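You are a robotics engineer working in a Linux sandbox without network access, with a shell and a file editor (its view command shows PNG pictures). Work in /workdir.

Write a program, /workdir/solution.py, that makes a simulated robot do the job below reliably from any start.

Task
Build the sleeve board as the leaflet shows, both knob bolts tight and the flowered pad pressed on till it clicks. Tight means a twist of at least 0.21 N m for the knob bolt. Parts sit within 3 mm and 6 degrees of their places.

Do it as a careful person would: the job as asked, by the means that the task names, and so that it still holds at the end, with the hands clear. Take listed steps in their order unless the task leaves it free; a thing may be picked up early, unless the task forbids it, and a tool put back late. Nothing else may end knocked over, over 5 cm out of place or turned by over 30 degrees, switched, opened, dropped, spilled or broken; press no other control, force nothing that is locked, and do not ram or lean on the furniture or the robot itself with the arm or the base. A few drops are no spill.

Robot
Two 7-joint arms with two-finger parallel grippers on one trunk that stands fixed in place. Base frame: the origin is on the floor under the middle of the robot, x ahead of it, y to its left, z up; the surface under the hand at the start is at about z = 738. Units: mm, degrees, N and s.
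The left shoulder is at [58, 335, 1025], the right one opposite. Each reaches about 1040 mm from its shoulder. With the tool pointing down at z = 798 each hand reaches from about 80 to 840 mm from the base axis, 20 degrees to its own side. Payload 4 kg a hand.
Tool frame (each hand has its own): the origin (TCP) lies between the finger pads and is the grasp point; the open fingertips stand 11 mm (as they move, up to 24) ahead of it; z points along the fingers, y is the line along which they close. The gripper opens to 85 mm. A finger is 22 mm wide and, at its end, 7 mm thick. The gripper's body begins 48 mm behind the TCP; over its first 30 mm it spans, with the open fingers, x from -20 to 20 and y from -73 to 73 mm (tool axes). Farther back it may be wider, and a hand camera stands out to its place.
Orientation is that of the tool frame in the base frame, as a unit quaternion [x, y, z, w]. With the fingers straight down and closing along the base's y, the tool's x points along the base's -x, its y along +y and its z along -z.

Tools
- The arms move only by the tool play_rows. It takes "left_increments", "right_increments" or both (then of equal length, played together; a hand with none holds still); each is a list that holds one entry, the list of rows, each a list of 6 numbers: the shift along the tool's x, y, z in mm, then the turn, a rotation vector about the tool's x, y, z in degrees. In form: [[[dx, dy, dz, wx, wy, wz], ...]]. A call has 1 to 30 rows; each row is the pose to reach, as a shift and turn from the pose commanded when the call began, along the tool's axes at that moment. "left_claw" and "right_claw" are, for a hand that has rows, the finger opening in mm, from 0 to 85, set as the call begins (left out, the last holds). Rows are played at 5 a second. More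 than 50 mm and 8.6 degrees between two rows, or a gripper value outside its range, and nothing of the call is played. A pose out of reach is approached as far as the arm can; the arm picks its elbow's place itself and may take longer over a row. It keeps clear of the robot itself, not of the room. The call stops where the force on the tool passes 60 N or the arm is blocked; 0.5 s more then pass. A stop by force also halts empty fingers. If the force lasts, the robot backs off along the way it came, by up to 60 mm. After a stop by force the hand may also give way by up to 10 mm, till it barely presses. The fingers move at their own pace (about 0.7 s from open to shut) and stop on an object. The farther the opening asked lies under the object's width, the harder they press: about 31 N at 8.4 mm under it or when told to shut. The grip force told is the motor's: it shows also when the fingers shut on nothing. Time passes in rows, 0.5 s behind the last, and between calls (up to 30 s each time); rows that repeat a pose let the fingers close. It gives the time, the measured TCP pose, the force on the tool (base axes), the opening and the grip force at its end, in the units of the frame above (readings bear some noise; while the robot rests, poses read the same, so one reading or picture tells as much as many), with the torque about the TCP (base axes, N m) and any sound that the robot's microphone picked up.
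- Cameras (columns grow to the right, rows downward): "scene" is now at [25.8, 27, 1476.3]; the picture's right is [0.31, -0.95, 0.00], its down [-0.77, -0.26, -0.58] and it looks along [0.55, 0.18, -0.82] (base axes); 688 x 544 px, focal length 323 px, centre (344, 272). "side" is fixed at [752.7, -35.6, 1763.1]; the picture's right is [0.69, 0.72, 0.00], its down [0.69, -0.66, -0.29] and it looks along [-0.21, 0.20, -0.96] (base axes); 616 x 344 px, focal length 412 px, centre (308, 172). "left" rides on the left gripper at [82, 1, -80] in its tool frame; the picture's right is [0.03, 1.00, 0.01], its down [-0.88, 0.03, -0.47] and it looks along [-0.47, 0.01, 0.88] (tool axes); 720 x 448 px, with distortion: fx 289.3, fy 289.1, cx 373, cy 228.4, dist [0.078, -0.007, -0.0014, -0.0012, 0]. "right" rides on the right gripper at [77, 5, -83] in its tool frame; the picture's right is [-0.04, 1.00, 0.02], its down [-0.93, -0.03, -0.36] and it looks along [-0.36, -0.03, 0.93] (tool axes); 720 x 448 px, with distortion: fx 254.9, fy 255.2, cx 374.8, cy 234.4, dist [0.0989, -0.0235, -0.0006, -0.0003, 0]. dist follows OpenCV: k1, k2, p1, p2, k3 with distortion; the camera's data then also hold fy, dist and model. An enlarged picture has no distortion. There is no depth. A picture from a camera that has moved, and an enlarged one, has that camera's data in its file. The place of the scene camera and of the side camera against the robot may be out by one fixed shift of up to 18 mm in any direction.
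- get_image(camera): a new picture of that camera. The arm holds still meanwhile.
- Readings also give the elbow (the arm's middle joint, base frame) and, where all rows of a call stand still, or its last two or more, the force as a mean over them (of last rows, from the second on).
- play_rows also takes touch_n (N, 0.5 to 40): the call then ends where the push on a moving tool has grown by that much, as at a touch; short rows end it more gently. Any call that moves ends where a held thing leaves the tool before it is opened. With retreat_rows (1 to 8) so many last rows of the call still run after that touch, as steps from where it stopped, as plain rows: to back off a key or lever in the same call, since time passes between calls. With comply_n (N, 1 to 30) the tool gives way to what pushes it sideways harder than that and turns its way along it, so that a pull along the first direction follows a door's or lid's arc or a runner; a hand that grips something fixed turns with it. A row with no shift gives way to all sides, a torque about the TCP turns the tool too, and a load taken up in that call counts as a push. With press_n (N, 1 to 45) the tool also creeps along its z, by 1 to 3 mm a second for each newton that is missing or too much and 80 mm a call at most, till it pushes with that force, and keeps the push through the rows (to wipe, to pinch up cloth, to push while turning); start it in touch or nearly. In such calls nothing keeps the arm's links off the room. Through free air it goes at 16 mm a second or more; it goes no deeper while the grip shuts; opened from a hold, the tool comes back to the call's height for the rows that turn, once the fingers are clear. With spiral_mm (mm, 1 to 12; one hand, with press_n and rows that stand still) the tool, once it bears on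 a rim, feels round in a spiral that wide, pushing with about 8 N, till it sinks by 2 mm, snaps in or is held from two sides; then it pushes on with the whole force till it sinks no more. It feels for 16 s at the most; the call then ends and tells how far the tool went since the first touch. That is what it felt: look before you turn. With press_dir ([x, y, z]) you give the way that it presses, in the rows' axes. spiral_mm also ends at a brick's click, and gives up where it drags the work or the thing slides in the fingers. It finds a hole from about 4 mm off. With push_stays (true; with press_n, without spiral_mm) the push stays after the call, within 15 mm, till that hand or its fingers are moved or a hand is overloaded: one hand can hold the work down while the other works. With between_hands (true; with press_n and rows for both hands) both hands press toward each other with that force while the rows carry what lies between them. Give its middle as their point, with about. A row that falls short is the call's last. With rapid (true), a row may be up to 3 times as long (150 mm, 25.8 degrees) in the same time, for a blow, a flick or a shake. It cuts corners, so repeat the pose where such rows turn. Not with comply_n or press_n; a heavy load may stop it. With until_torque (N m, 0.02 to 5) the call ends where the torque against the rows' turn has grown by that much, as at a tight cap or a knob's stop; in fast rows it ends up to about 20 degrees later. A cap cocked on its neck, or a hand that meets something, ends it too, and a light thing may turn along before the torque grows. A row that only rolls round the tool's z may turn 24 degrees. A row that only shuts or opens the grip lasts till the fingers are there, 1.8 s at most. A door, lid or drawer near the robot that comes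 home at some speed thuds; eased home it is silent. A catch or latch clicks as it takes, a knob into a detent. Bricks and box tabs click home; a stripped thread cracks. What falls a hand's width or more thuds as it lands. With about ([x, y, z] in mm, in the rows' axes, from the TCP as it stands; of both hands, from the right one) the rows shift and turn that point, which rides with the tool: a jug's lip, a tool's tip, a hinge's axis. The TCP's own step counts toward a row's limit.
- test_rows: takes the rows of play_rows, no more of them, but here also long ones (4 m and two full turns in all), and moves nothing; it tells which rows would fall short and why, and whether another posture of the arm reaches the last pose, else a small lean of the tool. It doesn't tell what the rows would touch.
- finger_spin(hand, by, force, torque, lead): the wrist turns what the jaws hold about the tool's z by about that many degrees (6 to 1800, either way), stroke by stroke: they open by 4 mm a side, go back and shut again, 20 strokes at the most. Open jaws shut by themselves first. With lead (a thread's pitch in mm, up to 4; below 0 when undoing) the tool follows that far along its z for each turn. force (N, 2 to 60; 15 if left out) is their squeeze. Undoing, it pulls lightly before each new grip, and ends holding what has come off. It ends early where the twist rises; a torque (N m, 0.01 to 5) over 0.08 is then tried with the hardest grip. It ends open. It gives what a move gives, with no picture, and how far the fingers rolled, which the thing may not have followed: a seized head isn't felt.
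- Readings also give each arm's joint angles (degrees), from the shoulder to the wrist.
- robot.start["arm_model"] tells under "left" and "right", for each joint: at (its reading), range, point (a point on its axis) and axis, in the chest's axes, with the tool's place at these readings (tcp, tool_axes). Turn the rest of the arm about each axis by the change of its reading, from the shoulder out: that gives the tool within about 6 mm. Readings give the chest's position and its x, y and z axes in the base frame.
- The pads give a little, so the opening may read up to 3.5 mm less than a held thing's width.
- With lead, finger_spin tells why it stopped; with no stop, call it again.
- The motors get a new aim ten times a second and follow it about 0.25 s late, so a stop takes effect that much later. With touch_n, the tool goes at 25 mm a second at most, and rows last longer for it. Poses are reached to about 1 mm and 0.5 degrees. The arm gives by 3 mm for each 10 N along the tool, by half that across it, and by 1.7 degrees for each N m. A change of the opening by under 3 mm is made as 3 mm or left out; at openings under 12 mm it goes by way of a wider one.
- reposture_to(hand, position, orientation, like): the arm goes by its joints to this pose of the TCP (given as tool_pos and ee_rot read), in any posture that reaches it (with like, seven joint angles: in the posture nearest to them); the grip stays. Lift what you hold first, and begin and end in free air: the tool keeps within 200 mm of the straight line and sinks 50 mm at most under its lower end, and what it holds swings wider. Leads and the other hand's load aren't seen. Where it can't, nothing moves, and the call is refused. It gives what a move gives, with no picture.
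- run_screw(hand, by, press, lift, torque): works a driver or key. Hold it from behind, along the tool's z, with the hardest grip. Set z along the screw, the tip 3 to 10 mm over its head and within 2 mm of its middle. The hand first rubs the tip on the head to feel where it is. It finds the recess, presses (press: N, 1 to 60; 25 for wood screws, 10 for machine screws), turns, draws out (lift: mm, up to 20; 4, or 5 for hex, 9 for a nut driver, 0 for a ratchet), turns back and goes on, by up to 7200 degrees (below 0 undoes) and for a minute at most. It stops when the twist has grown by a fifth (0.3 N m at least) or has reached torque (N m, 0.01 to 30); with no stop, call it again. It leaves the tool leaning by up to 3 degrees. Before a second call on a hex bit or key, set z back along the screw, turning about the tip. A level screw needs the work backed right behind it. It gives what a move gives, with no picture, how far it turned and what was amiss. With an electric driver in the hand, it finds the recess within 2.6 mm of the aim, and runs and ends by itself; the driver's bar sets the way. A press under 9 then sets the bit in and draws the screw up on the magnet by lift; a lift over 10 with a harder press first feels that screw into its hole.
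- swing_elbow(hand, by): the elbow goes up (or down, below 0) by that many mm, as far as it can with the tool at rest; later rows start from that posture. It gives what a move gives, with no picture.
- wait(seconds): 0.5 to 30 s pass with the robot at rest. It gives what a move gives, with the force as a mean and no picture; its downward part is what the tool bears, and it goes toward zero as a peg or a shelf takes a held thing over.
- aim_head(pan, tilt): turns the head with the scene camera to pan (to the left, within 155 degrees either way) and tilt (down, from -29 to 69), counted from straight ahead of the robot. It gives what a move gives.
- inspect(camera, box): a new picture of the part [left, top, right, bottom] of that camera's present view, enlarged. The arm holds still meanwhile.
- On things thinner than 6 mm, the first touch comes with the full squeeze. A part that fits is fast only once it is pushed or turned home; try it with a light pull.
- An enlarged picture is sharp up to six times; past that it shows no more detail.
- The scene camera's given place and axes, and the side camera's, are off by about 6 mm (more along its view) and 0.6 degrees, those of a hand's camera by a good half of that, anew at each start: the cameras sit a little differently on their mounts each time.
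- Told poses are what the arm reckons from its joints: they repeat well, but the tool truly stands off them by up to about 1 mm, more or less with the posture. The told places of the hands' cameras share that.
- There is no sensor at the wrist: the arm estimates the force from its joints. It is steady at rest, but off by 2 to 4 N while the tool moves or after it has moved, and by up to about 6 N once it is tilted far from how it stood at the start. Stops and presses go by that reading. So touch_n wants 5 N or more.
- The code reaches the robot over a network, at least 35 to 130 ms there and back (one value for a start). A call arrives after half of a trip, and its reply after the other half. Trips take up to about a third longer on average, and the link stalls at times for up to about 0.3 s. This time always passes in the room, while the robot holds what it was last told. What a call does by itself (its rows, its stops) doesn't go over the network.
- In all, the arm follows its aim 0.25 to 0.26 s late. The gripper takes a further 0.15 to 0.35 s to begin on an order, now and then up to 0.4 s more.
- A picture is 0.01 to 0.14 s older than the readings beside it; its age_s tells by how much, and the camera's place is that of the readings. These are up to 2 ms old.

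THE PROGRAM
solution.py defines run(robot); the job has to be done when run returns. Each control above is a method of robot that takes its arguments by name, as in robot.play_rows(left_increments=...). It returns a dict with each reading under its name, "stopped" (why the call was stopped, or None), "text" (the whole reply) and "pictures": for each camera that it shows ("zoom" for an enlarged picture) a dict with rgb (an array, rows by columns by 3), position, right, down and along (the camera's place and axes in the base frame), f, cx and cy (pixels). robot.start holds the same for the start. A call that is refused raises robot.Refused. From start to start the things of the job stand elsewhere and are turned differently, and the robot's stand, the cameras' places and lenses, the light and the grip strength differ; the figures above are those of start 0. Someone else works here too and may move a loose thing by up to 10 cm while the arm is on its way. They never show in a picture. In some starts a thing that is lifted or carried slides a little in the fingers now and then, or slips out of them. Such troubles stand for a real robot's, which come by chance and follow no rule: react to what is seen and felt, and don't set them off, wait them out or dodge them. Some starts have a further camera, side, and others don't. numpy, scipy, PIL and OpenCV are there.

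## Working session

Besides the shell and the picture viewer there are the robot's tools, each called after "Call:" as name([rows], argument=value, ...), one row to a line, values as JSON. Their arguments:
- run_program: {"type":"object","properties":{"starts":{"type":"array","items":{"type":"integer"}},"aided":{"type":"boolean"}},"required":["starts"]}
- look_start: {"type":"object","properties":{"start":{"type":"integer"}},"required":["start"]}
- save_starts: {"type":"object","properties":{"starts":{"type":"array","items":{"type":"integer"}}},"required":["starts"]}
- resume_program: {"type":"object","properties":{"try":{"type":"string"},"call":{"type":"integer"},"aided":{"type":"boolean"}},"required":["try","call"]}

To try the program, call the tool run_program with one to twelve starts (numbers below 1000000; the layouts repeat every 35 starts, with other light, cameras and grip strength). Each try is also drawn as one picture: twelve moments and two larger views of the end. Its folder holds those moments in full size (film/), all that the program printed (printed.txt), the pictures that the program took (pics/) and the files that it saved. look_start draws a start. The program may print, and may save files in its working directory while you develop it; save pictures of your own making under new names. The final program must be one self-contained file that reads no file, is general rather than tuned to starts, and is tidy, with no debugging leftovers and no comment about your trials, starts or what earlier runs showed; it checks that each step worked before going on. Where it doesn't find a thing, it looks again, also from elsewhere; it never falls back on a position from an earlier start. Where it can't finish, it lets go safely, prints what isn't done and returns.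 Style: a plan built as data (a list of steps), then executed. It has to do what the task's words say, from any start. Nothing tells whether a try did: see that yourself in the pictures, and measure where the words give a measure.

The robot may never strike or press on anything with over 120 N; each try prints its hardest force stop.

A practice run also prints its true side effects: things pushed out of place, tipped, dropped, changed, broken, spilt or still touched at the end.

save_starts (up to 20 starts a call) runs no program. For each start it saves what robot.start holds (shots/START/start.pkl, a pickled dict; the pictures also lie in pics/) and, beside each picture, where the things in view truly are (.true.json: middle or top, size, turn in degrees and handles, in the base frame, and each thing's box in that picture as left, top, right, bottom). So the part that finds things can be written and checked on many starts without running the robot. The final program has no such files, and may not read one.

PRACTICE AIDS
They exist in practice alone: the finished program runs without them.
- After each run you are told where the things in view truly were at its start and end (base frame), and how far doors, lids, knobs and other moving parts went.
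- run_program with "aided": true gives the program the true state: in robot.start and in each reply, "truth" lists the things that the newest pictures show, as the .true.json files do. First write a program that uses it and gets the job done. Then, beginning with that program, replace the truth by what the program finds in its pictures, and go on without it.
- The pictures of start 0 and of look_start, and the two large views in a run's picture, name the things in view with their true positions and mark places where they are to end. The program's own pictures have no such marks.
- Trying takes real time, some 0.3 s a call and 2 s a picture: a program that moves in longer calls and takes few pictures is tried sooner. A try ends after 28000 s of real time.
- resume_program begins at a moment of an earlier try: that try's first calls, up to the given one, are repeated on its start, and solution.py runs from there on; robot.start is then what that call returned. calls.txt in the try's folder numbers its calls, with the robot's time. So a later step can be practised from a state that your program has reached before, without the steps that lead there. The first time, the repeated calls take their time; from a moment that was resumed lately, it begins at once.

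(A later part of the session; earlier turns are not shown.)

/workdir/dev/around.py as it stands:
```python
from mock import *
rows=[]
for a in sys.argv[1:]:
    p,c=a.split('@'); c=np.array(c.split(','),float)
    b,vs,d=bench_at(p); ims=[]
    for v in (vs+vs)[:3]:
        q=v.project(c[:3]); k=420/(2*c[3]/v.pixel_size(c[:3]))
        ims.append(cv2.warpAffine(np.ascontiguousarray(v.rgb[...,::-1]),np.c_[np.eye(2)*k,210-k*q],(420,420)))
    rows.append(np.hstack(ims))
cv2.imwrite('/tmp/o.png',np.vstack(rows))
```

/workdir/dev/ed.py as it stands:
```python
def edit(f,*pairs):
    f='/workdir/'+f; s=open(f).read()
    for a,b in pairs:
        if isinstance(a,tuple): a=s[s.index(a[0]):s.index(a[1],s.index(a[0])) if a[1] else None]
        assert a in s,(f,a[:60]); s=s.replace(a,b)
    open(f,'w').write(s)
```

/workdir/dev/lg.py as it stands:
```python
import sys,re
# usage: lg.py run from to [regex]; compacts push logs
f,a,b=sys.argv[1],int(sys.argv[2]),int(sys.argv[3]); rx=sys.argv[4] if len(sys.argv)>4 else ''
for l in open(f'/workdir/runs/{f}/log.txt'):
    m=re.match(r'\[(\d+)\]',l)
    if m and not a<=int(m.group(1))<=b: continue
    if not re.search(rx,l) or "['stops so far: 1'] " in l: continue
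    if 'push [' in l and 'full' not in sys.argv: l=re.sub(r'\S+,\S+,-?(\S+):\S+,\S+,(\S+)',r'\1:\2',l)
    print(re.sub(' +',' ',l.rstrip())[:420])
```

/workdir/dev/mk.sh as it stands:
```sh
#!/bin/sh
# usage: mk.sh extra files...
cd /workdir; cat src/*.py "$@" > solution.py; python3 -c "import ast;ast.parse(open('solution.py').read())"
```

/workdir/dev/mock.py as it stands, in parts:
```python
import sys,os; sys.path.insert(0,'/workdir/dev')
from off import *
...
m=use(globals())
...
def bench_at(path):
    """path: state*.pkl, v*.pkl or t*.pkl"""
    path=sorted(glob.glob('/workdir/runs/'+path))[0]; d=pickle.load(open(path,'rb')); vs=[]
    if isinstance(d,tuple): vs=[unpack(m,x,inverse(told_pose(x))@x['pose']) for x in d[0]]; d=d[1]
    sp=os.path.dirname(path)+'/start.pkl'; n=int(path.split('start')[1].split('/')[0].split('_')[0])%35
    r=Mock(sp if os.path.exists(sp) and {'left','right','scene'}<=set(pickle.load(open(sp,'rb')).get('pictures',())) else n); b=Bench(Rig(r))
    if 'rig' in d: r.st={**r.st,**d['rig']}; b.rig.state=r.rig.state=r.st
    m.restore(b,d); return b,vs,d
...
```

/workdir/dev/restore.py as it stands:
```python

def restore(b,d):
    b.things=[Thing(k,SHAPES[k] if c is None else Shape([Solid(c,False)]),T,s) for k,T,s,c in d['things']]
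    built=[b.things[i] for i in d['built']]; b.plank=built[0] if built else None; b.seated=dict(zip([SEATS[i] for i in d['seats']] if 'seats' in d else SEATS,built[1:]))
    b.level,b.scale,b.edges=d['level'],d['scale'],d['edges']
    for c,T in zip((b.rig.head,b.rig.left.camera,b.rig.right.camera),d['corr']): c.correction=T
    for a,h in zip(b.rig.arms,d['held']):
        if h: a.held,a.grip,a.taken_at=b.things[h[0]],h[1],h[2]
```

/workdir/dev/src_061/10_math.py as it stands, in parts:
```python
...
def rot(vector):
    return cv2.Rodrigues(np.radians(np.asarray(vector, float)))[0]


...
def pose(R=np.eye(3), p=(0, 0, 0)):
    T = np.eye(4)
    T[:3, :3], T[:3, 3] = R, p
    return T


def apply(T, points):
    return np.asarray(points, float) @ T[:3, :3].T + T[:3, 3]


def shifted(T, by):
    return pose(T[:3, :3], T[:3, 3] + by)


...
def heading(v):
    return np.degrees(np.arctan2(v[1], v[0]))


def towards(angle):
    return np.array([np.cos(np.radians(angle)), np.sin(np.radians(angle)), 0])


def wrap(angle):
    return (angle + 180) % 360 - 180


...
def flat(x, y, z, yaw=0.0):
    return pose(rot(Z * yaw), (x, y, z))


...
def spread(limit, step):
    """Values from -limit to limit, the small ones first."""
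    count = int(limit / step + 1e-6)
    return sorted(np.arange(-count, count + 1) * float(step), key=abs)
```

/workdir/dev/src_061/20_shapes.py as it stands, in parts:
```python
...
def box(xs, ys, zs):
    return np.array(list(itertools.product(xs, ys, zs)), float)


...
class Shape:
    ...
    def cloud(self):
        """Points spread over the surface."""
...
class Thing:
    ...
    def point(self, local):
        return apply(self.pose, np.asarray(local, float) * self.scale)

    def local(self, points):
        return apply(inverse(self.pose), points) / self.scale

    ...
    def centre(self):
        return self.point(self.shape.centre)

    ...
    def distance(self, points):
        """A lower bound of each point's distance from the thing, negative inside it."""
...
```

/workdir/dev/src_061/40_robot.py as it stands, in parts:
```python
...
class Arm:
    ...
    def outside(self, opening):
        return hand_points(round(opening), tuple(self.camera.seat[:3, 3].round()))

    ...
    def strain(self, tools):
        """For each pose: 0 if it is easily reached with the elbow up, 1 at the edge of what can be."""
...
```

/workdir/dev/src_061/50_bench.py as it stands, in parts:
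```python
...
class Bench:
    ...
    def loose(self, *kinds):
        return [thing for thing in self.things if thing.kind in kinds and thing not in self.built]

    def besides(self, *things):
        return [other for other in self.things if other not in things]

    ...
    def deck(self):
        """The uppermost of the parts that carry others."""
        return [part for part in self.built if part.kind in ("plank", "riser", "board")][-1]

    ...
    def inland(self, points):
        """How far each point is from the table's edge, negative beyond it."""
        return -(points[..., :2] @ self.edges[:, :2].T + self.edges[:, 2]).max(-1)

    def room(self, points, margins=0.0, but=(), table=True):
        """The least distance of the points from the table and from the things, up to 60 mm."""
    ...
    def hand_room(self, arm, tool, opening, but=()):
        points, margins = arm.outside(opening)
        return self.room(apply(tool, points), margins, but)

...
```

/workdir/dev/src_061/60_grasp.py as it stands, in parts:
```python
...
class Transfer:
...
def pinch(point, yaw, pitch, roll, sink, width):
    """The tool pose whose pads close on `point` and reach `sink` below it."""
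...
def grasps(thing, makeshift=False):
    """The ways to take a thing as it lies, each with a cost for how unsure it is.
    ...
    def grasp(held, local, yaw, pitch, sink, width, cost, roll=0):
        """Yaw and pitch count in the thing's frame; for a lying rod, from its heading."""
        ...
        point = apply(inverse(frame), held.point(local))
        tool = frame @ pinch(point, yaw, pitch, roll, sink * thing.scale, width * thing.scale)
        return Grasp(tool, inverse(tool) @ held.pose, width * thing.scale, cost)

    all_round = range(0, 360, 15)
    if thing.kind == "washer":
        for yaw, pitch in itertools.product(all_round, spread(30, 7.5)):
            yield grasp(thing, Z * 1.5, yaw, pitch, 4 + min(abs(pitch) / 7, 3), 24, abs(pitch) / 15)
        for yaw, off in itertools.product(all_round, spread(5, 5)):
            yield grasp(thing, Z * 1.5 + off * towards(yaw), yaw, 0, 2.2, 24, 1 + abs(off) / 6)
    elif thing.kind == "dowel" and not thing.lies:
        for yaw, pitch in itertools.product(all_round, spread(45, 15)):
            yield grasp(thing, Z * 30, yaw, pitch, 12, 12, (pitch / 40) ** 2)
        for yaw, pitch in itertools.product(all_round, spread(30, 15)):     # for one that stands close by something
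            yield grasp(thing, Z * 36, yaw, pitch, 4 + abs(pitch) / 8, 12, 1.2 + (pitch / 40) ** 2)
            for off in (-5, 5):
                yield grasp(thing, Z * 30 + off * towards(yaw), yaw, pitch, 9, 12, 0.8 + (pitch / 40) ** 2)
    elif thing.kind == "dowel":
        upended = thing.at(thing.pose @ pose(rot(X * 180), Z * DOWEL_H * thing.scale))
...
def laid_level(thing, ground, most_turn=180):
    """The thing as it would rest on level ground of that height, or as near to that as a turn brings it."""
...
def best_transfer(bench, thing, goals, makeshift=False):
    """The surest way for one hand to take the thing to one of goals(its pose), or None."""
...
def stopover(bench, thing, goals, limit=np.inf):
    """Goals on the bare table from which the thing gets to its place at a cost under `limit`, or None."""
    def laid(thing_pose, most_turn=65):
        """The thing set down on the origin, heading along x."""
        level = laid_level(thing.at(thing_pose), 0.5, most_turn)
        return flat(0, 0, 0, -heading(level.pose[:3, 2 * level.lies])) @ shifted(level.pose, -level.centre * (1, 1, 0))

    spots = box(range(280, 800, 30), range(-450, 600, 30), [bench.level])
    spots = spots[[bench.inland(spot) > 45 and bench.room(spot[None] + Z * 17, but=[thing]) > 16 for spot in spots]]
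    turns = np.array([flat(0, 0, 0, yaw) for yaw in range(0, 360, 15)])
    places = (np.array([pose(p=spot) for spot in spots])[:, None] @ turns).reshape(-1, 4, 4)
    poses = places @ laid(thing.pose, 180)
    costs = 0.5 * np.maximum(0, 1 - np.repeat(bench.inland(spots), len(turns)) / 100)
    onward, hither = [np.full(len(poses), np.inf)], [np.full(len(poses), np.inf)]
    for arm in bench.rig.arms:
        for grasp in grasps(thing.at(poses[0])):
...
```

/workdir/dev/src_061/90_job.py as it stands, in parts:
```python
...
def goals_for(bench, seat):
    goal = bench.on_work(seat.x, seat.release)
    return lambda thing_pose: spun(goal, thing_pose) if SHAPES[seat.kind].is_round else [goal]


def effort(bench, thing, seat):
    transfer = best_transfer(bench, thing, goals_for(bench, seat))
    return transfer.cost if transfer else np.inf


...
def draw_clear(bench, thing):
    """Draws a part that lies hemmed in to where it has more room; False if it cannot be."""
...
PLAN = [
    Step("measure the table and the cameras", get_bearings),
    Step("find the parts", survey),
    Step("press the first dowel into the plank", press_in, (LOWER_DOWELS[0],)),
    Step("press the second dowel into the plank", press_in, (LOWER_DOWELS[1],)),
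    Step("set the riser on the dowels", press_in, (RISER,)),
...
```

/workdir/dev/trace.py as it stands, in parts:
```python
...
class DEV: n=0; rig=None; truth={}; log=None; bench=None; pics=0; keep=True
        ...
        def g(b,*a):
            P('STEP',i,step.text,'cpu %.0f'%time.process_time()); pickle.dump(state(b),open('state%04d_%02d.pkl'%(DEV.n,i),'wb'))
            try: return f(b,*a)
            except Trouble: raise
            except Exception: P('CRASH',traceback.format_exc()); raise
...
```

```bash
cd /workdir; dev/py dev/around.py '061_start250/stock1072*@582,-15,749,120' ; python3 dev/lg.py 061_start250 494 960 | cut -c1-260 | head -120
```

```text
[498] locate washer[ 636.9 -238.2 790. ] y-2.6 t0.0 m0.87 0.70 0.94 0.89
[503] picked washer left cost 2.2 lean 23 open 23.2 of 23.5 F 31.7
[504] ! play_rows ['heard: thud', 'stopped in row 9 (left hand): the held thing left the tool; the commanded pose is now the measured one']
[504] TROUBLE the washer slipped out of the fingers | bring travel play 0.0 84.7
[504] RECOVER
[528] rod 0.78 washer[ 623. -304.4 791.3] y-0.1 t5.0
[528] rod 0.48 washer[ 643. -128.4 751.5] y0.1 t5.7
[528] rod 0.33 washer[537.5 221.2 764.7] y-0.0 t10.8
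[528] rod 0.32 washer[ 880.9 -121.8 753.4] y-15.1 t24.6
[528] rod 0.67 bolt[ 506.8 -115. 757.2] y-59.9 t82.3
[528] rod 0.65 bolt[ 464.8 -282.9 761.9] y-99.7 t90.6
[528] stock stand[ 629.9 -272. 767.9] y-102.4 t0.2 pad[550.5 118.5 756.6] y-94.1 t0.1 washer[ 623. -304.4 790. ] y-0.0 t0.0 bolt[ 506.8 -115. 757.2] y-59.9 t82.2 bolt[ 464.8 -282.9 761.9] y-99.7 t90.6 | lacking ['washer'] 3
[534] locate washer[ 644.4 -129.5 749.1] y-3.1 t0.0 m0.95 0.97 0.95 0.92
[534] STEP 8 lay the first washer on its hole cpu 143
[538] locate washer[ 622.5 -304.6 790.2] y-7.4 t0.0 m0.81 0.65 0.67 0.95
[547] picked washer right cost 0.4 lean 0 open 21.7 of 23.5 F 31.8 {'makeshift': True}
[549] ! play_rows ["stopped in row 8 (right hand): the force on the tool changed by as much as was asked; the commanded pose now lies on the row's line, as far along as the tool got"]
[560] locate washer[549.7 -89.9 749.1] y4.6 t0.0 m0.86 0.93 0.87 0.78
[568] push [5 3] [-0.9 0.7 -2. ] 1.7:-0 1.9:1 1.9:3 1.9:2
[570] picked washer left cost 1.4 lean 0 open 21.7 of 23.5 F 32.0
[571] ! play_rows ['stopped in row 4 (left hand): the held thing left the tool; the commanded pose is now the measured one']
[571] TROUBLE the washer slipped out of the fingers | bring travel play 0.0 35.7
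[571] RECOVER
[595] rod 0.45 washer[ 643.1 -129.1 750.1] y-0.1 t5.7
[595] rod 0.34 washer[537.5 221.1 764.6] y-0.1 t5.9
[595] rod 0.32 washer[ 883.2 -104.5 754.5] y-9.7 t26.4
[595] rod 0.31 washer[ 863. -196.1 755.4] y-10.2 t25.6
[595] rod 0.66 bolt[ 506.7 -115.2 757. ] y-60.4 t81.9
[595] rod 0.65 bolt[ 466.5 -283.2 759.8] y-101.4 t87.9
[595] stock stand[ 629.8 -272. 767.9] y-102.4 t0.2 pad[550.6 118.5 756.5] y-94.1 t0.1 bolt[ 506.7 -115.2 757.2] y-60.4 t82.2 bolt[ 466.5 -283.2 759.8] y-101.4 t87.9 | lacking ['washer'] 4
[601] locate washer[ 644.4 -129.6 749.1] y-9.1 t0.0 m0.95 0.96 0.95 0.91
[609] locate washer[540.3 222.4 764.8] y150.7 t19.5 m0.33 0.30 0.39 0.26
[617] locate washer[ 888.5 -114.7 762.7] y-10.9 t75.2 m0.48 0.48 0.49 0.00
[631] rod 0.53 washer[581.7 -13.5 750. ] y-0.2 t8.8
[631] stock | lacking ['washer'] 1
[636] locate washer[581.7 -14.6 749.1] y1.1 t0.0 m0.92 0.95 0.90
[636] STEP 8 lay the first washer on its hole cpu 211
[638] locate washer[ 644.8 -130.1 749.1] y-1.7 t0.0 m0.84 0.00 0.81
[648] push [10 4] [1.2 0.1 1.7] 0.7:2 2.0:2 3.1:4 3.1:4 3.1:8 2.7:5
[654] nopick washer
[656] locate washer[581.4 -14.3 749. ] y9.0 t0.0 m0.83 0.94 0.71
[656] TROUBLE no hand reaches the washer to press on it | bring fetch draw_clear drag point_at 85.0 0.0
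[656] RECOVER
[680] rod 0.67 washer[ 706.3 -151.7 750.3] y0.1 t5.3
[680] rod 0.34 washer[538.2 221. 764.6] y0.0 t8.7
[680] rod 0.33 washer[ 867.6 -176.4 755.5] y-15.9 t26.3
[680] rod 0.31 washer[ 877.5 -135.5 754.2] y-13.1 t27.9
[680] rod 0.67 bolt[ 507.1 -115.1 757. ] y-60.3 t82.1
[680] rod 0.66 bolt[ 465.9 -283.2 760.6] y-101.4 t88.2
[680] stock stand[ 629.9 -272.1 767.9] y-102.4 t0.3 pad[550.6 118.3 756.5] y-94.1 t0.1 bolt[ 507.1 -115.1 757.2] y-60.3 t82.2 bolt[ 465.9 -283.2 760.6] y-101.4 t88.2 | lacking ['washer'] 4
[685] locate washer[ 706.1 -151.4 749.1] y6.0 t0.0 m0.95 0.95 0.96
[693] locate washer[540.1 223.7 762.4] y152.9 t18.6 m0.43 0.29 0.54 0.46
[703] locate washer[ 878.3 -152.1 767.4] y-18.0 t64.7 m0.38 0.45 0.33
[715] rod 0.51 washer[581.9 -12.7 749.2] y-0.2 t7.6
[715] stock | lacking ['washer'] 1
[720] locate washer[581.8 -14.7 749.1] y-3.6 t0.0 m0.93 0.95 0.91
[720] STEP 8 lay the first washer on its hole cpu 368
[722] locate washer[581.8 -14.4 749.1] y5.4 t0.0 m0.85 0.71 0.92
[722] TROUBLE no hand reaches the washer to press on it | bring fetch draw_clear drag point_at 85.0 85.0
[722] RECOVER
[746] rod 0.63 washer[ 705.7 -151.7 751.1] y0.3 t10.3
[746] rod 0.33 washer[884.2 -99.1 754.1] y-13.2 t26.3
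[746] rod 0.32 washer[ 863.9 -197.9 754.8] y-9.0 t25.2
[746] rod 0.31 washer[ 855. -242.2 755.1] y-19.4 t23.9
[746] rod 0.68 bolt[ 507.3 -115.2 756.8] y-60.7 t82.0
[746] rod 0.67 bolt[ 466.5 -283.8 760.1] y-102.8 t87.7
[746] stock stand[ 629.8 -272. 767.9] y-102.4 t0.2 pad[550.5 118.3 756.5] y-94.1 t0.1 bolt[ 507.3 -115.2 757.2] y-60.7 t82.2 bolt[ 466.5 -283.8 760.1] y-102.8 t87.7 | lacking ['washer'] 4
[752] locate washer[ 706.1 -151.6 749.1] y3.7 t0.0 m0.94 0.93 0.95 0.95
[757] locate washer[ 889.1 -111.1 762.8] y-10.9 t74.8 m0.49 0.50 0.48 0.00
[773] rod 0.49 washer[581.8 -13.6 751.6] y-0.2 t10.4
[773] stock | lacking ['washer'] 1
[779] locate washer[581.6 -14.7 749.1] y1.1 t0.0 m0.94 0.96 0.92 0.97
[779] STEP 8 lay the first washer on its hole cpu 473
[783] locate washer[581.9 -14.9 749. ] y0.7 t0.0 m0.81 0.93 0.65 0.85
[783] nopick washer
[786] locate washer[581.8 -14.8 749. ] y-0.2 t0.0 m0.84 0.94 0.71 0.90
[786] TROUBLE no hand reaches the washer to press on it | bring fetch draw_clear drag point_at 85.0 60.4
[786] RECOVER
[809] rod 0.63 washer[ 706.2 -152.6 749.6] y0.4 t10.1
[809] rod 0.31 washer[ 884.7 -100.1 753.6] y-11.3 t25.8
[809] rod 0.30 washer[888.5 -57.4 756.7] y-16.2 t25.7
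[809] rod 0.69 bolt[ 468.3 -285.9 757.4] y-105.8 t83.1
[809] rod 0.66 bolt[ 507. -115. 756.9] y-60.5 t82.0
[809] stock stand[ 629.9 -272.1 767.9] y-102.4 t0.3 pad[550.6 118.4 756.5] y-94.1 t0.1 bolt[ 468.3 -285.9 757.2] y-105.8 t82.2 bolt[ 507. -115. 757.2] y-60.5 t82.2 | lacking ['washer'] 3
[815] locate washer[ 706. -151.6 749.1] y0.9 t0.0 m0.95 0.94 0.96 0.96
[820] locate washer[ 887.9 -116.6 763.3] y-10.3 t74.9 m0.50 0.50 0.50 0.00
[825] locate washer[903. -45.9 760.7] y-8.9 t77.1 m0.46 0.53 0.50 0.21
[837] rod 0.53 washer[582.3 -13.6 750.2] y0.5 t11.0
[837] stock | lacking ['washer'] 1
[843] locate washer[581.8 -14.7 749.1] y0.1 t0.0 m0.94 0.97 0.90 0.93
[843] STEP 8 lay the first washer on its hole cpu 676
[847] locate washer[581.7 -14.7 749. ] y6.9 t0.0 m0.85 0.94 0.73 0.86
[847] nopick washer
[850] locate washer[581.7 -14.7 749. ] y-8.2 t0.0 m0.69 0.95 0.30 0.88
[850] TROUBLE no hand reaches the washer to press on it | bring fetch draw_clear drag point_at 85.0 60.4
[850] RECOVER
[873] rod 0.65 washer[ 706.3 -152.7 749.8] y0.4 t9.1
[873] rod 0.32 washer[ 882.3 -107.7 754.5] y-8.4 t26.8
[873] rod 0.34 washer[538. 221. 764.6] y0.0 t8.7
[873] rod 0.31 washer[ 880.5 -123.3 753.3] y-6.8 t27.8
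[873] rod 0.67 bolt[ 507. -115. 756.9] y-60.5 t82.0
[873] rod 0.65 bolt[ 465.5 -283.4 761. ] y-100.9 t89.1
[873] stock stand[ 629.9 -272. 767.9] y-102.4 t0.3 pad[550.5 118.4 756.5] y-94.1 t0.1 bolt[ 507. -115. 757.2] y-60.5 t82.2 bolt[ 465.5 -283.4 761. ] y-100.9 t89.1 | lacking ['washer'] 4
[879] locate washer[ 706.2 -151.6 749.1] y8.6 t0.0 m0.95 0.94 0.95 0.95
[887] locate washer[540.1 223.8 761. ] y173.6 t19.0 m0.45 0.35 0.48 0.52
[894] locate washer[ 888.9 -109.9 764.2] y-10.9 t75.4 m0.51 0.50 0.52
[894] STEP 8 lay the first washer on its hole cpu 879
[898] locate washer[ 706.4 -151.9 749.1] y8.3 t0.0 m0.91 0.95 0.79 0.94
[907] push [5 3] [ 0.9 -1.2 2.5] 1.3:3 1.3:4 1.4:8 1.4:5
[909] picked washer right cost 1.5 lean 0 open 23.2 of 23.5 F 31.8 {'makeshift': True}
[919] locate washer[549.2 -59.9 749.1] y1.0 t0.0 m0.93 0.93 0.91 0.94
[925] push [5 3] [ 0.2 1.4 -1.9] 1.4:-2 2.1:1 2.1:2
[927] picked washer left cost 1.4 lean 0 open 23.2 of 23.5 F 31.7
[930] measure_grip washer[682.8 217.4 868.5] y1.2 t0.8 m0.93 0.86 0.95
[930] grip change [-0.22 0.21 -0.13] [-0.87 0.57 -0.16] plank [ 0.42 -0.51 -0. ] open 23.2
[934] measure_grip washer[682.5 217.1 852.3] y1.1 t0.9 m0.90 0.83 0.96 0.00
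[934] grip change [ 0.06 -0.01 -0.2 ] [ 0.25 -0.8 0.13] plank [-0.03 -0. -0. ] open 23.2
[942] push [6.73 5. ] [-0.8 0.4 -1.1] 2.6:-0 3.4:-1 4.5:-1 6.5:-0 6.2:-0
[947] measure_seated washer[682.6 217.2 841. ] y1.2 t0.1 m0.91 0.90 0.90 0.94
[947] seated True [ 0.1 -0.13 -0.06]
```

View /tmp/o.png

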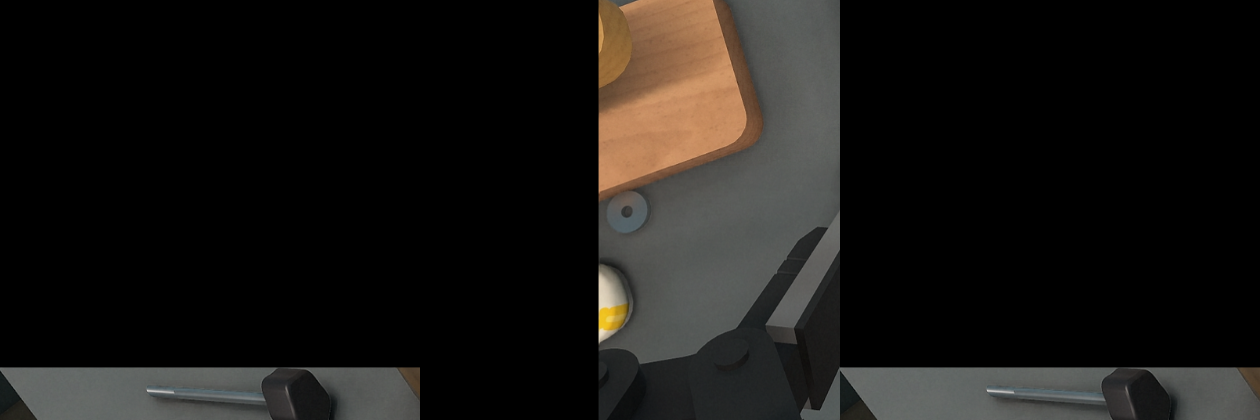

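```bash
cd /workdir; cat src/40_robot.py; cat dev/hemmed.py
```

```text
# ---------------------------------------------------------------- the robot

class Camera:
    def __init__(self, rig, name, arm=None):
        self.rig, self.name, self.arm = rig, name, arm
        self.correction = np.eye(4)
        self.read_seat()

    def read_seat(self):
        picture = self.rig.call("get_image", camera=self.name)["pictures"][self.name]
        self.seat = inverse(self.carrier) @ told_pose(picture)
        self.f, self.middle = picture["f"], np.array([picture["cx"], picture["cy"]])
        self.size = np.array(picture["rgb"].shape[1::-1], float)

    @property
    def carrier(self):
        return self.arm.tool if self.arm else np.eye(4)

    @property
    def pose(self):
        return self.carrier @ self.seat @ self.correction

    def pixels(self, points):
        local = apply(inverse(self.pose), points)
        return local[..., :2] / np.maximum(local[..., 2:], 5) * self.f + self.middle

    def hands(self):
        return [arm.body(with_camera=arm is not self.arm) for arm in self.rig.arms]

    def sees(self, points):
        pixels = self.pixels(points)
        shown = np.all((pixels > 0.03 * self.size) & (pixels < 0.97 * self.size), axis=1)
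        for hand in self.hands():
            shown &= ~hand.hides(self.pose[:3, 3], points, 0)
        return shown.mean() > 0.1

    def enlarge(self, corner, size):
        part = [float(v) for v in (*corner, *(corner + size))]
        return self.rig.call("inspect", camera=self.name, box=part)["pictures"]["zoom"]

    def view(self, picture, distance=600.0):
        return View(picture, self.correction, np.hypot(0.2, (distance / 600) ** 2) if self.arm else 0.7, self.hands())

    def frame(self, points, tiles=(1, 1)):
        """The corner and the tile size of a part of the picture that holds the points."""
        pixels = np.clip(self.pixels(points), 0, self.size)
        share = np.clip((np.ptp(pixels, axis=0) / self.size / tiles).max(), 1 / 6, 1 / max(tiles))
        whole = self.size * share * tiles
        return np.clip((pixels.min(0) + pixels.max(0) - whole) / 2, 0, self.size - whole + 1e-9), self.size * share

    def look(self, points=None, margin=0.0):
        """A view of the points and so much round them; without points, of everything."""
        if points is None:
            return self.view(self.enlarge(np.zeros(2), self.size))
        around = np.vstack([np.atleast_2d(points) + margin * side for side in (X, -X, Y, -Y, Z, -Z)])
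        return self.view(self.enlarge(*self.frame(around)), norm(around.mean(0) - self.pose[:3, 3]))

    def mosaic(self, points, tiles=(3, 2)):
        """One sharp view of a wide area, put together from enlargements of equal exposure."""
        corner, size = self.frame(points, tiles)
        whole = self.enlarge(np.zeros(2), self.size)
        parts = [self.enlarge(corner + size * (i, j), size) for j in range(tiles[1]) for i in range(tiles[0])]
        height, width = parts[0]["rgb"].shape[:2]
        mosaic = {**parts[0], "rgb": np.zeros((height * tiles[1], width * tiles[0], 3), np.uint8)}

        def warped(image, source, target):
            zoom = target["f"] / source["f"]
            shift = [target[c] - 0.5 - zoom * (source[c] - 0.5) for c in ("cx", "cy")]
            return cv2.warpAffine(image, np.c_[np.eye(2) * zoom, shift], target["rgb"].shape[1::-1])

        mosaic["rgb"] = warped(whole["rgb"], whole, mosaic)
        for part in parts:
            model = warped(whole["rgb"], whole, part)
            wanted, given = (cv2.blur(np.float32(image * (model > 0)), (91, 91)) + 1 for image in (model, part["rgb"]))
            tile = np.clip(part["rgb"] * wanted / given + 0.5, 0, 255).astype(np.uint8)
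            inside = warped(np.pad(np.full((height - 2, width - 2), 255, np.uint8), 1), part, mosaic) == 255
            mosaic["rgb"][inside] = warped(tile, part, mosaic)[inside]
        return self.view(mosaic)


class Arm:
    WRIST = 309.6                                # from the wrist's centre to the tool's origin
    UPPER, FORE, REACH = 421.0, 314.5, 728.0
    JOINT_GIVE = np.array([0.5] * 4 + [2.0] * 3) * 1e-6    # radians for each N mm
    TOOL_GIVE = np.diag([0.15, 0.15, 0.3])       # mm for each N, in the tool's axes
    BALK = 3.0                                   # the strain that counts for a pose like one that was not reached
    NEUTRAL = np.array([0.0, 25, 0, 90, 0, 65, 0])

    def __init__(self, rig, name):
        self.rig, self.name = rig, name
        self.side = 1 if name == "left" else -1
        model = rig.robot.start["arm_model"][name]
        chest = np.array(rig.state["chest position"])
        self.zero, self.limits = np.array(model["at"]), np.array(model["range"])
        self.points, self.axes = model["point"] + chest, unit(model["axis"])
        self.zero_tool = pose(Rotation.from_matrix(np.transpose(model["tool_axes"])).as_matrix(), model["tcp"] + chest)
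        self.shoulder = np.r_[self.points[0, :2], self.points[1, 2]]
        self.camera = Camera(rig, name, self)
        self.held = None
        self.grip = self.taken_at = None         # the held thing in the tool frame; the tool as it took it
        self.balked = []                         # poses that it set out for and did not get to
        gaze = -57 * self.side
        self.watch = pose(downward(gaze + 180, swing(-Z, 0.65 * towards(gaze) - Z)), (280, 560 * self.side, 1080))
        self.watch_joints = self.follow(between(self.forward(self.NEUTRAL)[0], self.watch, 40, 8), self.NEUTRAL)

    def read(self, what):
        return np.array(self.rig.state[f"{self.name}_{what}"], float)

    @property
    def tool(self):
        return pose(Rotation.from_quat(self.read("ee_rot")).as_matrix(), self.read("tool_pos"))

    @property
    def joints(self):
        return self.read("joint angles")

    @property
    def flipped(self):
        """Whether the wrist has passed its straight position and turned over, which leaves it little room."""
        return abs(self.joints[4]) > 110

    @property
    def force(self):
        return self.read("ft_force")

    @property
    def opening(self):
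        return float(np.clip(self.read("opening"), 0, 85))

    def outside(self, opening):
        return hand_points(round(opening), tuple(self.camera.seat[:3, 3].round()))

    def body(self, with_camera=True):
        """The hand and the arm's links, as far as they may stand in a camera's way."""
        boxes = hand_boxes(self.opening, self.camera.seat[:3, 3])[:None if with_camera else -1]
        joints = [-self.WRIST * Z, *apply(inverse(self.tool), [self.read("elbow"), self.shoulder])]
        ball = 62 * unit(box(*[(-1, 0, 1)] * 3))
        links = [np.vstack([a + ball, b + ball]) for a, b in zip(joints, joints[1:])]
        solids = [Solid(corners) for corners in [box(*ranges) for ranges in boxes] + links]
        return Thing("hand", Shape(solids), self.tool)

    def forward(self, joints):
        """The tool's pose and the Jacobian at these joint angles."""
        R, p, points, axes = np.eye(3), np.zeros(3), [], []
        for point, axis, angle in zip(self.points, self.axes, joints - self.zero):
            points.append(R @ point + p)
            axes.append(R @ axis)
            R = R @ rot(axis * angle)
            p = points[-1] - R @ point
        tool = pose(R, p) @ self.zero_tool
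        return tool, np.c_[np.cross(axes, tool[:3, 3] - points), axes].T

    def follow(self, poses, joints):
        """The joint angles with which the arm would end a way, or None if it cannot go it."""
        joints = joints.copy()
        weight = np.array([1, 1, 1, 300, 300, 300])
        for goal in poses:
            before = joints.copy()
            for _ in range(8):
                tool, jacobian = self.forward(joints)
                miss = np.r_[goal[:3, 3] - tool[:3, 3], np.radians(rotvec(goal @ inverse(tool)))] * weight
                if norm(miss) < 1:
                    break
                jacobian *= weight[:, None]
                joints += np.degrees(jacobian.T @ np.linalg.solve(jacobian @ jacobian.T + 100 * np.eye(6), miss))
            room = np.minimum(joints - self.limits[:, 0], self.limits[:, 1] - joints)
            room_before = np.minimum(before - self.limits[:, 0], self.limits[:, 1] - before)
            if norm(miss) >= 1 or np.any((room < 5) & (room < room_before - 0.1)) or np.abs(joints - before).max() > 35:
                return None
        return joints

    def to_wrist(self, tools):
        return tools[..., :3, 3] - self.WRIST * tools[..., :3, 2] - self.shoulder

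    def strain(self, tools):
        """For each pose: 0 if it is easily reached with the elbow up, 1 at the edge of what can be."""
        span, line = norm(self.to_wrist(tools)), unit(self.to_wrist(tools))
        bend = np.arccos(np.clip((span ** 2 + self.FORE ** 2 - self.UPPER ** 2) / (2 * span * self.FORE), -1, 1))
        forearm = line * np.cos(bend)[:, None] - unit(Z - line * line[:, 2:]) * np.sin(bend)[:, None]
        kink = np.degrees(np.arccos(np.clip((forearm * tools[:, :3, 2]).sum(1), -1, 1)))
        twist = np.abs(wrap(heading(tools[:, :3, 1].T) + 90 - heading(line.T)))
        before_chest = (290 - span * line[:, 0]) / 130 * (line[:, 1] * self.side < 0)
        strains = np.array([(span - 660) / (self.REACH - 660), (350 - span) / 70, (kink - 92) / 18,
                            (twist - 110) / 50, before_chest])
        balks = sum((norm((tools - T)[:, :2, 3]) < 60) & (norm((tools - T)[:, :3, 0]) < 0.45) for T in self.balked)
        return np.where(strains.max(0) > 1, np.inf, (np.maximum(strains, 0) ** 2).sum(0)) + self.BALK * balks

    def within_reach(self, tool, reach=REACH, nearest=0):
        """The pose, shifted on its level till the wrist is from `nearest` to `reach` off the shoulder."""
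        line = self.to_wrist(tool)
        low, high = np.sqrt(np.maximum(np.square([nearest, reach]) - line[2] ** 2, 0))
        return shifted(tool, (np.clip(norm(line[:2]), low, high) - norm(line[:2])) * unit(line * (1, 1, 0)))

    def give(self):
        """How far the tool yields to a force on it: a matrix of mm for each N."""
        tool, jacobian = self.forward(self.joints)
        return (jacobian[:3] * self.JOINT_GIVE) @ jacobian[:3].T + tool[:3, :3] @ self.TOOL_GIVE @ tool[:3, :3].T

    def play(self, poses, opening=None, **options):
        """Takes the tool through the poses; returns why it was stopped, or None."""
        if opening is not None:
            options[f"{self.name}_claw"] = float(np.clip(opening, 0, 85))
        for first in range(0, len(poses), 21):
            goals = poses[first:first + 21]
            steps = [inverse(self.tool) @ goal for goal in goals]
            rows = [[float(v) for v in (*step[:3, 3], *rotvec(step))] for step in steps]
            stopped = self.rig.call("play_rows", **{f"{self.name}_increments": [rows]}, **options)["stopped"]
            if self.held:
                self.held.pose = self.tool @ self.grip
                if "left the tool" in (stopped or "") or self.opening < 1:
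                    lost, self.held = self.held, None
                    raise Trouble(f"the {lost.kind} slipped out of the fingers")
            if stopped:
                return stopped
            if len(goals) > 5 and apart(self.tool, goals[-1]) > 20:
                self.balked.append(poses[-1])
                raise Trouble(f"the {self.name} arm could not follow its way")
        return None

    def line_to(self, goal, stride=15.0, **options):
        return self.play(between(self.tool, goal, stride, stride / 4), **options)

    def shift(self, by, stride=15.0, **options):
        return self.line_to(shifted(self.tool, by), stride, **options)

    def rise(self, height, stride=10.0):
        way = between(self.tool, shifted(self.tool, Z * height), stride, 8)
        self.play([self.within_reach(T) for T in way])

    def back_off(self, height):
        """Rises till the load is off and the tool has truly come up by this much."""
        goal = self.tool[2, 3] + height
        for _ in range(6):
            if self.tool[2, 3] < goal:
                self.rise(1.2)

    def centre_on(self, goal, within=0.3, point=(0, 0, 0), tries=7):
        """Trims the place of a point of the tool; the joints move in small steps, so it takes some tries."""
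        for attempt in range(tries):
            miss = apply(goal, point) - apply(self.tool, point)
            if norm(miss * (1, 1, 0.5)) < within * (1 + attempt / tries):
                break
            self.shift(0.7 * miss)

    def set_fingers(self, opening):
        self.play([self.tool], opening)

    def free_elbow(self):
        """Swings the elbow up if it has drifted in towards the head."""
        if norm(self.read("elbow")[:2]) < 200:
            self.rig.call("swing_elbow", hand=self.name, by=120)

    def reposture(self, goal, like):
        self.rig.call("reposture_to", hand=self.name, position=goal[:3, 3].tolist(), like=like.tolist(),
                      orientation=Rotation.from_matrix(goal[:3, :3]).as_quat().tolist())
        if self.held:
            self.held.pose = self.tool @ self.grip


def between(start, goal, stride, turn, long_way=False):
    """Poses from `start` (left out) to `goal`, on a straight line."""
    (yaw, lean), (goal_yaw, goal_lean) = yaw_and_lean(start), yaw_and_lean(goal)
    sweep = wrap(goal_yaw - yaw)
    sweep -= 360 * np.sign(sweep) * long_way
    way = goal[:3, 3] - start[:3, 3]
    count = int(max(norm(way) / stride, (abs(sweep) + norm(goal_lean - lean)) / turn)) + 1
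    return [pose(downward(yaw + sweep * t, lean + (goal_lean - lean) * t), start[:3, 3] + way * t)
            for t in np.arange(1, count + 1) / count]


class Rig:
    """The robot with its latest readings."""

    def __init__(self, robot):
        self.robot, self.state, self.sounds = robot, robot.start, []
        self.left, self.right = self.arms = Arm(self, "left"), Arm(self, "right")
        self.head = Camera(self, "scene")
        self.gazes = itertools.cycle(((4, 55), (16, 51), (-9, 58)))

    def call(self, control, **arguments):
        try:
            reply = getattr(self.robot, control)(**arguments)
        except self.robot.Refused as refusal:
            raise Trouble(f"{control} was refused: {refusal}") from refusal
        if "left_tool_pos" in reply:
            self.state = reply
        if reply.get("heard"):
            self.sounds.append(str(reply["heard"]))
        return reply

    def other(self, arm):
        return self.right if arm is self.left else self.left

    def nearest(self, point):
        return min(self.arms, key=lambda arm: norm(point - arm.shoulder))

    def face_table(self):
        """Turns the head to the table, a little differently each time."""
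        pan, tilt = next(self.gazes)
        self.call("aim_head", pan=pan, tilt=tilt)
        self.head.read_seat()
"""random close placements: which cannot be fetched"""
from mock import *
import time
kind,mode,stepno,count=sys.argv[1],sys.argv[2],sys.argv[3],int(sys.argv[4]); rng=np.random.default_rng(int(sys.argv[5]) if sys.argv[5:] else 0)
runs=[p.split('/')[-1] for p in sorted(glob.glob('/workdir/runs/050_*')+glob.glob('/workdir/runs/03[01]_*')+glob.glob('/workdir/runs/028_*')) if glob.glob(p+f'/state*_{stepno}.pkl')]
res=[]
for i in range(count):
    run=runs[i%len(runs)]; b,_,d=bench_at(f'{run}/state*_{stepno}.pkl'); seat=PLAN[int(stepno)].seats[0]
    t=b.loose(kind)[0]; others=[o for o in b.besides(t) if o.kind!='leaflet']
    for _ in range(5000):
        o=others[rng.integers(len(others))]; p=o.point(o.shape.cloud[rng.integers(len(o.shape.cloud))])+rng.normal(0,25+t.shape.radius/3,3)
        t.pose=flat(*p[:2],b.level,rng.uniform(0,360))@pose(rot(Y*90*(mode=='lie')))
        t.pose=laid_level(t,b.level).pose; pts=t.point(t.shape.cloud)
        if 1<b.room(pts,but=[t],table=False)<8 and b.inland(pts).min()>10 and min(t.distance(o.point(o.shape.cloud)).min() for o in others)>1: break
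    t0=time.time(); c=effort(b,t,seat); s=np.isfinite(c) or stopover(b,t,goals_for(b,seat)) is not None
    res.append((np.isfinite(c),s))
    if not s: print(run,t.centre.round(),round(heading(t.pose[:3,2*t.lies])),[(o.kind,round(o.distance(pts).min())) for o in b.besides(t) if o.distance(pts).min()<15],round(time.time()-t0))
print(kind,mode,np.mean(res,0))
```

```bash
cd /workdir; cat > /tmp/a.py <<'E'
from mock import *
b,vs,d=bench_at('061_start250/state1080*')
for t in b.things: print(t.kind,t.centre.round(0),round(heading(t.pose[:3,0])),t in b.built)
w=b.loose('washer')[0]
print('local on plank',b.plank.local(w.centre).round(1),b.plank.shape.low,b.plank.shape.high, b.deck.shape.low,b.deck.shape.high)
print('dist',b.plank.distance(w.point(w.shape.cloud)).min())
def who(arm,tool,op):
    pts,mg=arm.outside(op); P=apply(tool,pts)
    r={t.kind+str(i):round(float((t.distance(P)-mg).min()),1) for i,t in enumerate(b.things) if t is not w}
    return {k:v for k,v in r.items() if v<4}
for arm in b.rig.arms:
    G=list(grasps(w,True)); S=arm.strain(np.array([g.tool for g in G]))
    R=[(min(b.hand_room(arm,shifted(g.tool,Z*(2.5+z)),g.width+gap,[w]) for z,gap in ((0,0),(0,7),(30,0),(60,0))),s,i) for i,(g,s) in enumerate(zip(G,S))]
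    for r,s,i in sorted(R,reverse=True)[:8]: print(arm.name,round(r,1),round(s,1),i,G[i].cost,who(arm,shifted(G[i].tool,Z*2.5),G[i].width+7))
    angles=list(itertools.product(np.arange(0,360,15),(0,15,-15,30,-30)))
    tools=np.array([pinch(w.point(Z*2),y,p,0,.01,0) for y,p in angles]); S=arm.strain(tools)
    R=[(b.hand_room(arm,T,0,[w]),s,i) for i,(T,s) in enumerate(zip(tools,S))]
    for r,s,i in sorted(R,reverse=True)[:8]: print(' tip',arm.name,round(r,1),round(s,1),angles[i],who(arm,tools[i],0))
E
dev/py /tmp/a.py
```

```text
plank [658.  72. 756.] -99 True
dowel [679. 188. 771.] -100 True
dowel [662.  97. 771.] -100 True
riser [671. 153. 794.] -99 True
dowel [679. 190. 817.] -99 True
dowel [662.  98. 818.] -100 True
board [658.  73. 835.] -100 True
washer [683. 217. 841.] 1 True
leaflet [1008. -102.  895.] -11 False
stand [ 630. -272.  768.] -102 False
pad [550. 119. 757.] -94 False
bolt [ 466. -284.  760.] -12 False
bolt [ 507. -115.  757.] 25 False
washer [582. -15. 749.] 2 False
local on plank [250.2 -62.9   1.6] [-40.   -50.17   0.  ] [340.    50.17  18.  ] [-30.   -37.12   0.  ] [330.    37.12  23.7 ]
dist 0.6590388255310282
left 0.8 0.0 286 1.8333333333333335 {'plank0': 3.9, 'board6': 0.8}
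left 0.8 0.0 217 1.8333333333333335 {'plank0': 2.1, 'board6': 0.8}
left -0.2 0.0 285 1.0 {'plank0': -0.2, 'board6': 0.8}
left -0.9 0.0 209 0.5 {'plank0': -0.5}
left -0.9 0.0 207 0.0 {'plank0': -0.2, 'board6': -0.9}
left -2.0 0.9 102 1.0 {'plank0': -0.5, 'board6': 2.4}
left -2.0 0.0 211 1.0 {'plank0': -0.5}
left -2.5 0.9 100 0.5 {'plank0': -0.5, 'board6': -2.5}
 tip left 0.8 0.0 (np.int64(345), 0) {'plank0': 0.8, 'board6': 1.1}
 tip left 0.4 0.0 (np.int64(0), 0) {'plank0': 0.4, 'board6': 1.1}
 tip left -4.9 0.8 (np.int64(165), -30) {'plank0': -4.9}
 tip left -4.9 0.0 (np.int64(345), 30) {'plank0': -4.9}
 tip left -5.2 0.0 (np.int64(210), -30) {'plank0': -5.2, 'board6': -3.9}
 tip left -5.2 0.0 (np.int64(30), 30) {'plank0': -5.2, 'board6': -3.9}
 tip left -5.2 0.3 (np.int64(180), -30) {'plank0': -5.2}
 tip left -5.2 0.0 (np.int64(0), 30) {'plank0': -5.2}
right 0.8 0.0 286 1.8333333333333335 {'plank0': 3.9, 'board6': 0.8}
right 0.8 0.0 217 1.8333333333333335 {'plank0': 2.1, 'board6': 0.8}
right -0.2 0.0 285 1.0 {'plank0': -0.2, 'board6': 0.8}
right -0.9 0.0 209 0.5 {'plank0': -0.5}
right -0.9 0.0 207 0.0 {'plank0': -0.2, 'board6': -0.9}
right -2.0 0.1 102 1.0 {'plank0': -0.5, 'board6': 2.4}
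right -2.0 0.0 211 1.0 {'plank0': -0.5}
right -2.5 0.2 100 0.5 {'plank0': -0.5, 'board6': -2.5}
 tip right 0.8 0.0 (np.int64(345), 0) {'plank0': 0.8, 'board6': 1.1}
 tip right 0.4 0.0 (np.int64(0), 0) {'plank0': 0.4, 'board6': 1.1}
 tip right -4.9 0.0 (np.int64(165), -30) {'plank0': -4.9}
 tip right -4.9 0.0 (np.int64(345), 30) {'plank0': -4.9}
 tip right -5.2 inf (np.int64(210), -30) {'plank0': -5.2, 'board6': -3.9}
 tip right -5.2 0.0 (np.int64(30), 30) {'plank0': -5.2, 'board6': -3.9}
 tip right -5.2 0.3 (np.int64(180), -30) {'plank0': -5.2}
 tip right -5.2 0.0 (np.int64(0), 30) {'plank0': -5.2}
```

```bash
cd /workdir; cat > dev/hem2.py <<'E'
"""small parts close by the work: which cannot be fetched"""
from mock import *
import time
kind,mode,stepno,count=sys.argv[1],sys.argv[2],sys.argv[3],int(sys.argv[4]); rng=np.random.default_rng(int(sys.argv[5]) if sys.argv[5:] else 0)
runs=[p.split('/')[-1] for p in sorted(glob.glob('/workdir/runs/05[89]_*')+glob.glob('/workdir/runs/061_*')) if glob.glob(p+f'/state*_{stepno}.pkl')]
res=[]
for i in range(count):
    run=runs[i%len(runs)]; b,_,d=bench_at(f'{run}/state*_{stepno}.pkl'); seat=PLAN[int(stepno)].seats[0]
    t=b.loose(kind)[0]; others=[o for o in b.besides(t) if o.kind!='leaflet']
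    for _ in range(20000):
        o=b.plank; p=o.point(o.shape.cloud[rng.integers(len(o.shape.cloud))])+rng.normal(0,15+t.shape.radius/3,3)
        t.pose=flat(*p[:2],b.level,rng.uniform(0,360))@pose(rot(Y*90*(mode=='lie')))
        t.pose=laid_level(t,b.level).pose; pts=t.point(t.shape.cloud)
        if 0<b.plank.distance(pts).min()<3 and b.room(pts,but=[t],table=False)>0 and b.inland(pts).min()>10 and min(t.distance(o.point(o.shape.cloud)).min() for o in others)>0: break
    t0=time.time(); c=effort(b,t,seat); s=np.isfinite(c) or stopover(b,t,goals_for(b,seat)) is not None
    dr=s
    if not s:
        m.examine=lambda *a:None; m.search=lambda *a:None
        P0=t.pose
        try: dr=m.draw_clear(b,t)
        except Trouble as e: dr=False
        t.pose=P0
    res.append((np.isfinite(c),s,dr))
    if not s: print(run,'drag' if dr else 'STUCK',b.plank.local(t.centre).round(),round(wrap(heading(t.pose[:3,2*t.lies])-heading(b.plank.pose[:3,0]))),[(o.kind,round(o.distance(pts).min())) for o in b.besides(t) if o.distance(pts).min()<15],round(time.time()-t0),flush=True)
print(kind,mode,np.mean(res,0))
E
dev/mk.sh; time timeout 550 dev/py dev/hem2.py washer flat 08 24
```

```text
058_start210 STUCK [-53.  23.   1.] 165 [('plank', 1)] 38
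058_start213 STUCK [129.  63.   1.] 25 [('plank', 1)] 35
058_start215 STUCK [292.  63.   2.] 12 [('plank', 0)] 40
058_start219 STUCK [281. -64.   1.] 133 [('plank', 2)] 71
059_start224 STUCK [ 92. -62.   1.] 74 [('plank', 0), ('pad', 4)] 87
059_start227 STUCK [133. -63.   1.] 23 [('plank', 0)] 58
real	9m10.010s
user	9m9.966s
sys	0m0.121s
```

```bash
cd /workdir; cat > /tmp/e.py <<'E'
import sys; sys.path.insert(0,'/workdir/dev')
from ed import edit
edit('src/60_grasp.py',
('''        for yaw, off in itertools.product(all_round, spread(5, 5)):
            yield grasp(thing, Z * 1.5 + off * towards(yaw), yaw, 0, 2.2, 24, 1 + abs(off) / 6)
''','''        for yaw, off, pitch in itertools.product(all_round, spread(6, 6), spread(6, 6)):     # close by something
            cost = 1 + abs(off) / 7 + abs(pitch) / 12
            yield grasp(thing, Z * 1.5 + off * towards(yaw), yaw, pitch, 2.2 + abs(pitch) / 5, 24, cost)
'''),
('''    spots = box(range(280, 800, 30)''','''    if not best_transfer(bench, thing, lambda thing_pose: [shifted(thing_pose, Z * 60)], True):
        return None
    spots = box(range(280, 800, 30)'''))
E
python3 /tmp/e.py; grep -n "def spread" -A4 src/10_math.py; grep -n "def hand_boxes" -A40 src/20_shapes.py; dev/mk.sh; time timeout 550 dev/py dev/hem2.py washer flat 08 24
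```

```text
104:def spread(limit, step):
105-    """Values from -limit to limit, the small ones first."""
106-    count = int(limit / step + 1e-6)
107-    return sorted(np.arange(-count, count + 1) * float(step), key=abs)
185:def hand_boxes(opening, camera):
186-    """The gripper and the wrist as (x, y, z) ranges in the tool frame; the camera comes last."""
187-    tip, half = fingertip(opening), opening / 2
188-    boxes = []
189-    for side in (-1, 1):
190-        boxes += [((-11, 11), (side * half, side * (half + 7.5)), (tip - 19, tip)),
191-                  ((-12, 12), (side * half, side * (half + 18)), (tip - 40, tip - 19)),
192-                  ((-19, 19), (side * half, side * (half * 0.6 + 46)), (-50, tip - 40))]
193-    boxes += [((-22, 22), (-73, 73), (-82, -50)), ((-42, 42), (-46, 46), (-140, -70)),
194-              ((-60, -35), (-22, 22), (-110, -62)), ((-46, 85), (-48, 48), (-175, -135)),
195-              ((-46, 46), (-46, 46), (-350, -175)),
196-              ((35, camera[0] + 28), (camera[1] - 18, camera[1] + 18), (camera[2] - 40, camera[2] + 8))]
197-    return np.sort(np.array(boxes, float), axis=2)
198-
199-
200-@functools.lru_cache(maxsize=None)
201-def hand_points(opening, camera):
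202-    """Points on the hand's surface, and the room that each needs beyond what the fingertips do."""
203-    points, margins = [], []
204-    for ranges in hand_boxes(opening, camera):
205-        spacing = 3 if ranges[2, 1] > 10 else 6 if ranges[2, 1] > -10 else 12 if ranges[2, 1] > -130 else 25
206-        grid = box(*(np.linspace(low, high, int((high - low) / spacing) + 2) for low, high in ranges))
207-        points.append(grid[np.isclose(grid[..., None], ranges).any((1, 2))])
208-        margins.append(np.full(len(points[-1]), (spacing - 3) / 3))
209-    return np.vstack(points), np.concatenate(margins)
058_start210 STUCK [-53.  23.   1.] 165 [('plank', 1)] 3
058_start213 STUCK [129.  63.   1.] 25 [('plank', 1)] 3
058_start215 STUCK [292.  63.   2.] 12 [('plank', 0)] 2
058_start219 STUCK [281. -64.   1.] 133 [('plank', 2)] 5
059_start224 STUCK [ 92. -62.   1.] 74 [('plank', 0), ('pad', 4)] 7
059_start227 STUCK [133. -63.   1.] 23 [('plank', 0)] 4
059_start230 STUCK [265.  62.   1.] 84 [('plank', 0)] 0
059_start231 STUCK [-52. -12.   1.] 147 [('plank', 0)] 5
059_start233 STUCK [-53.  -7.   1.] 115 [('plank', 1)] 3
washer flat [0.5  0.62 0.62]
real	7m15.511s
user	7m14.830s
sys	0m0.187s
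```

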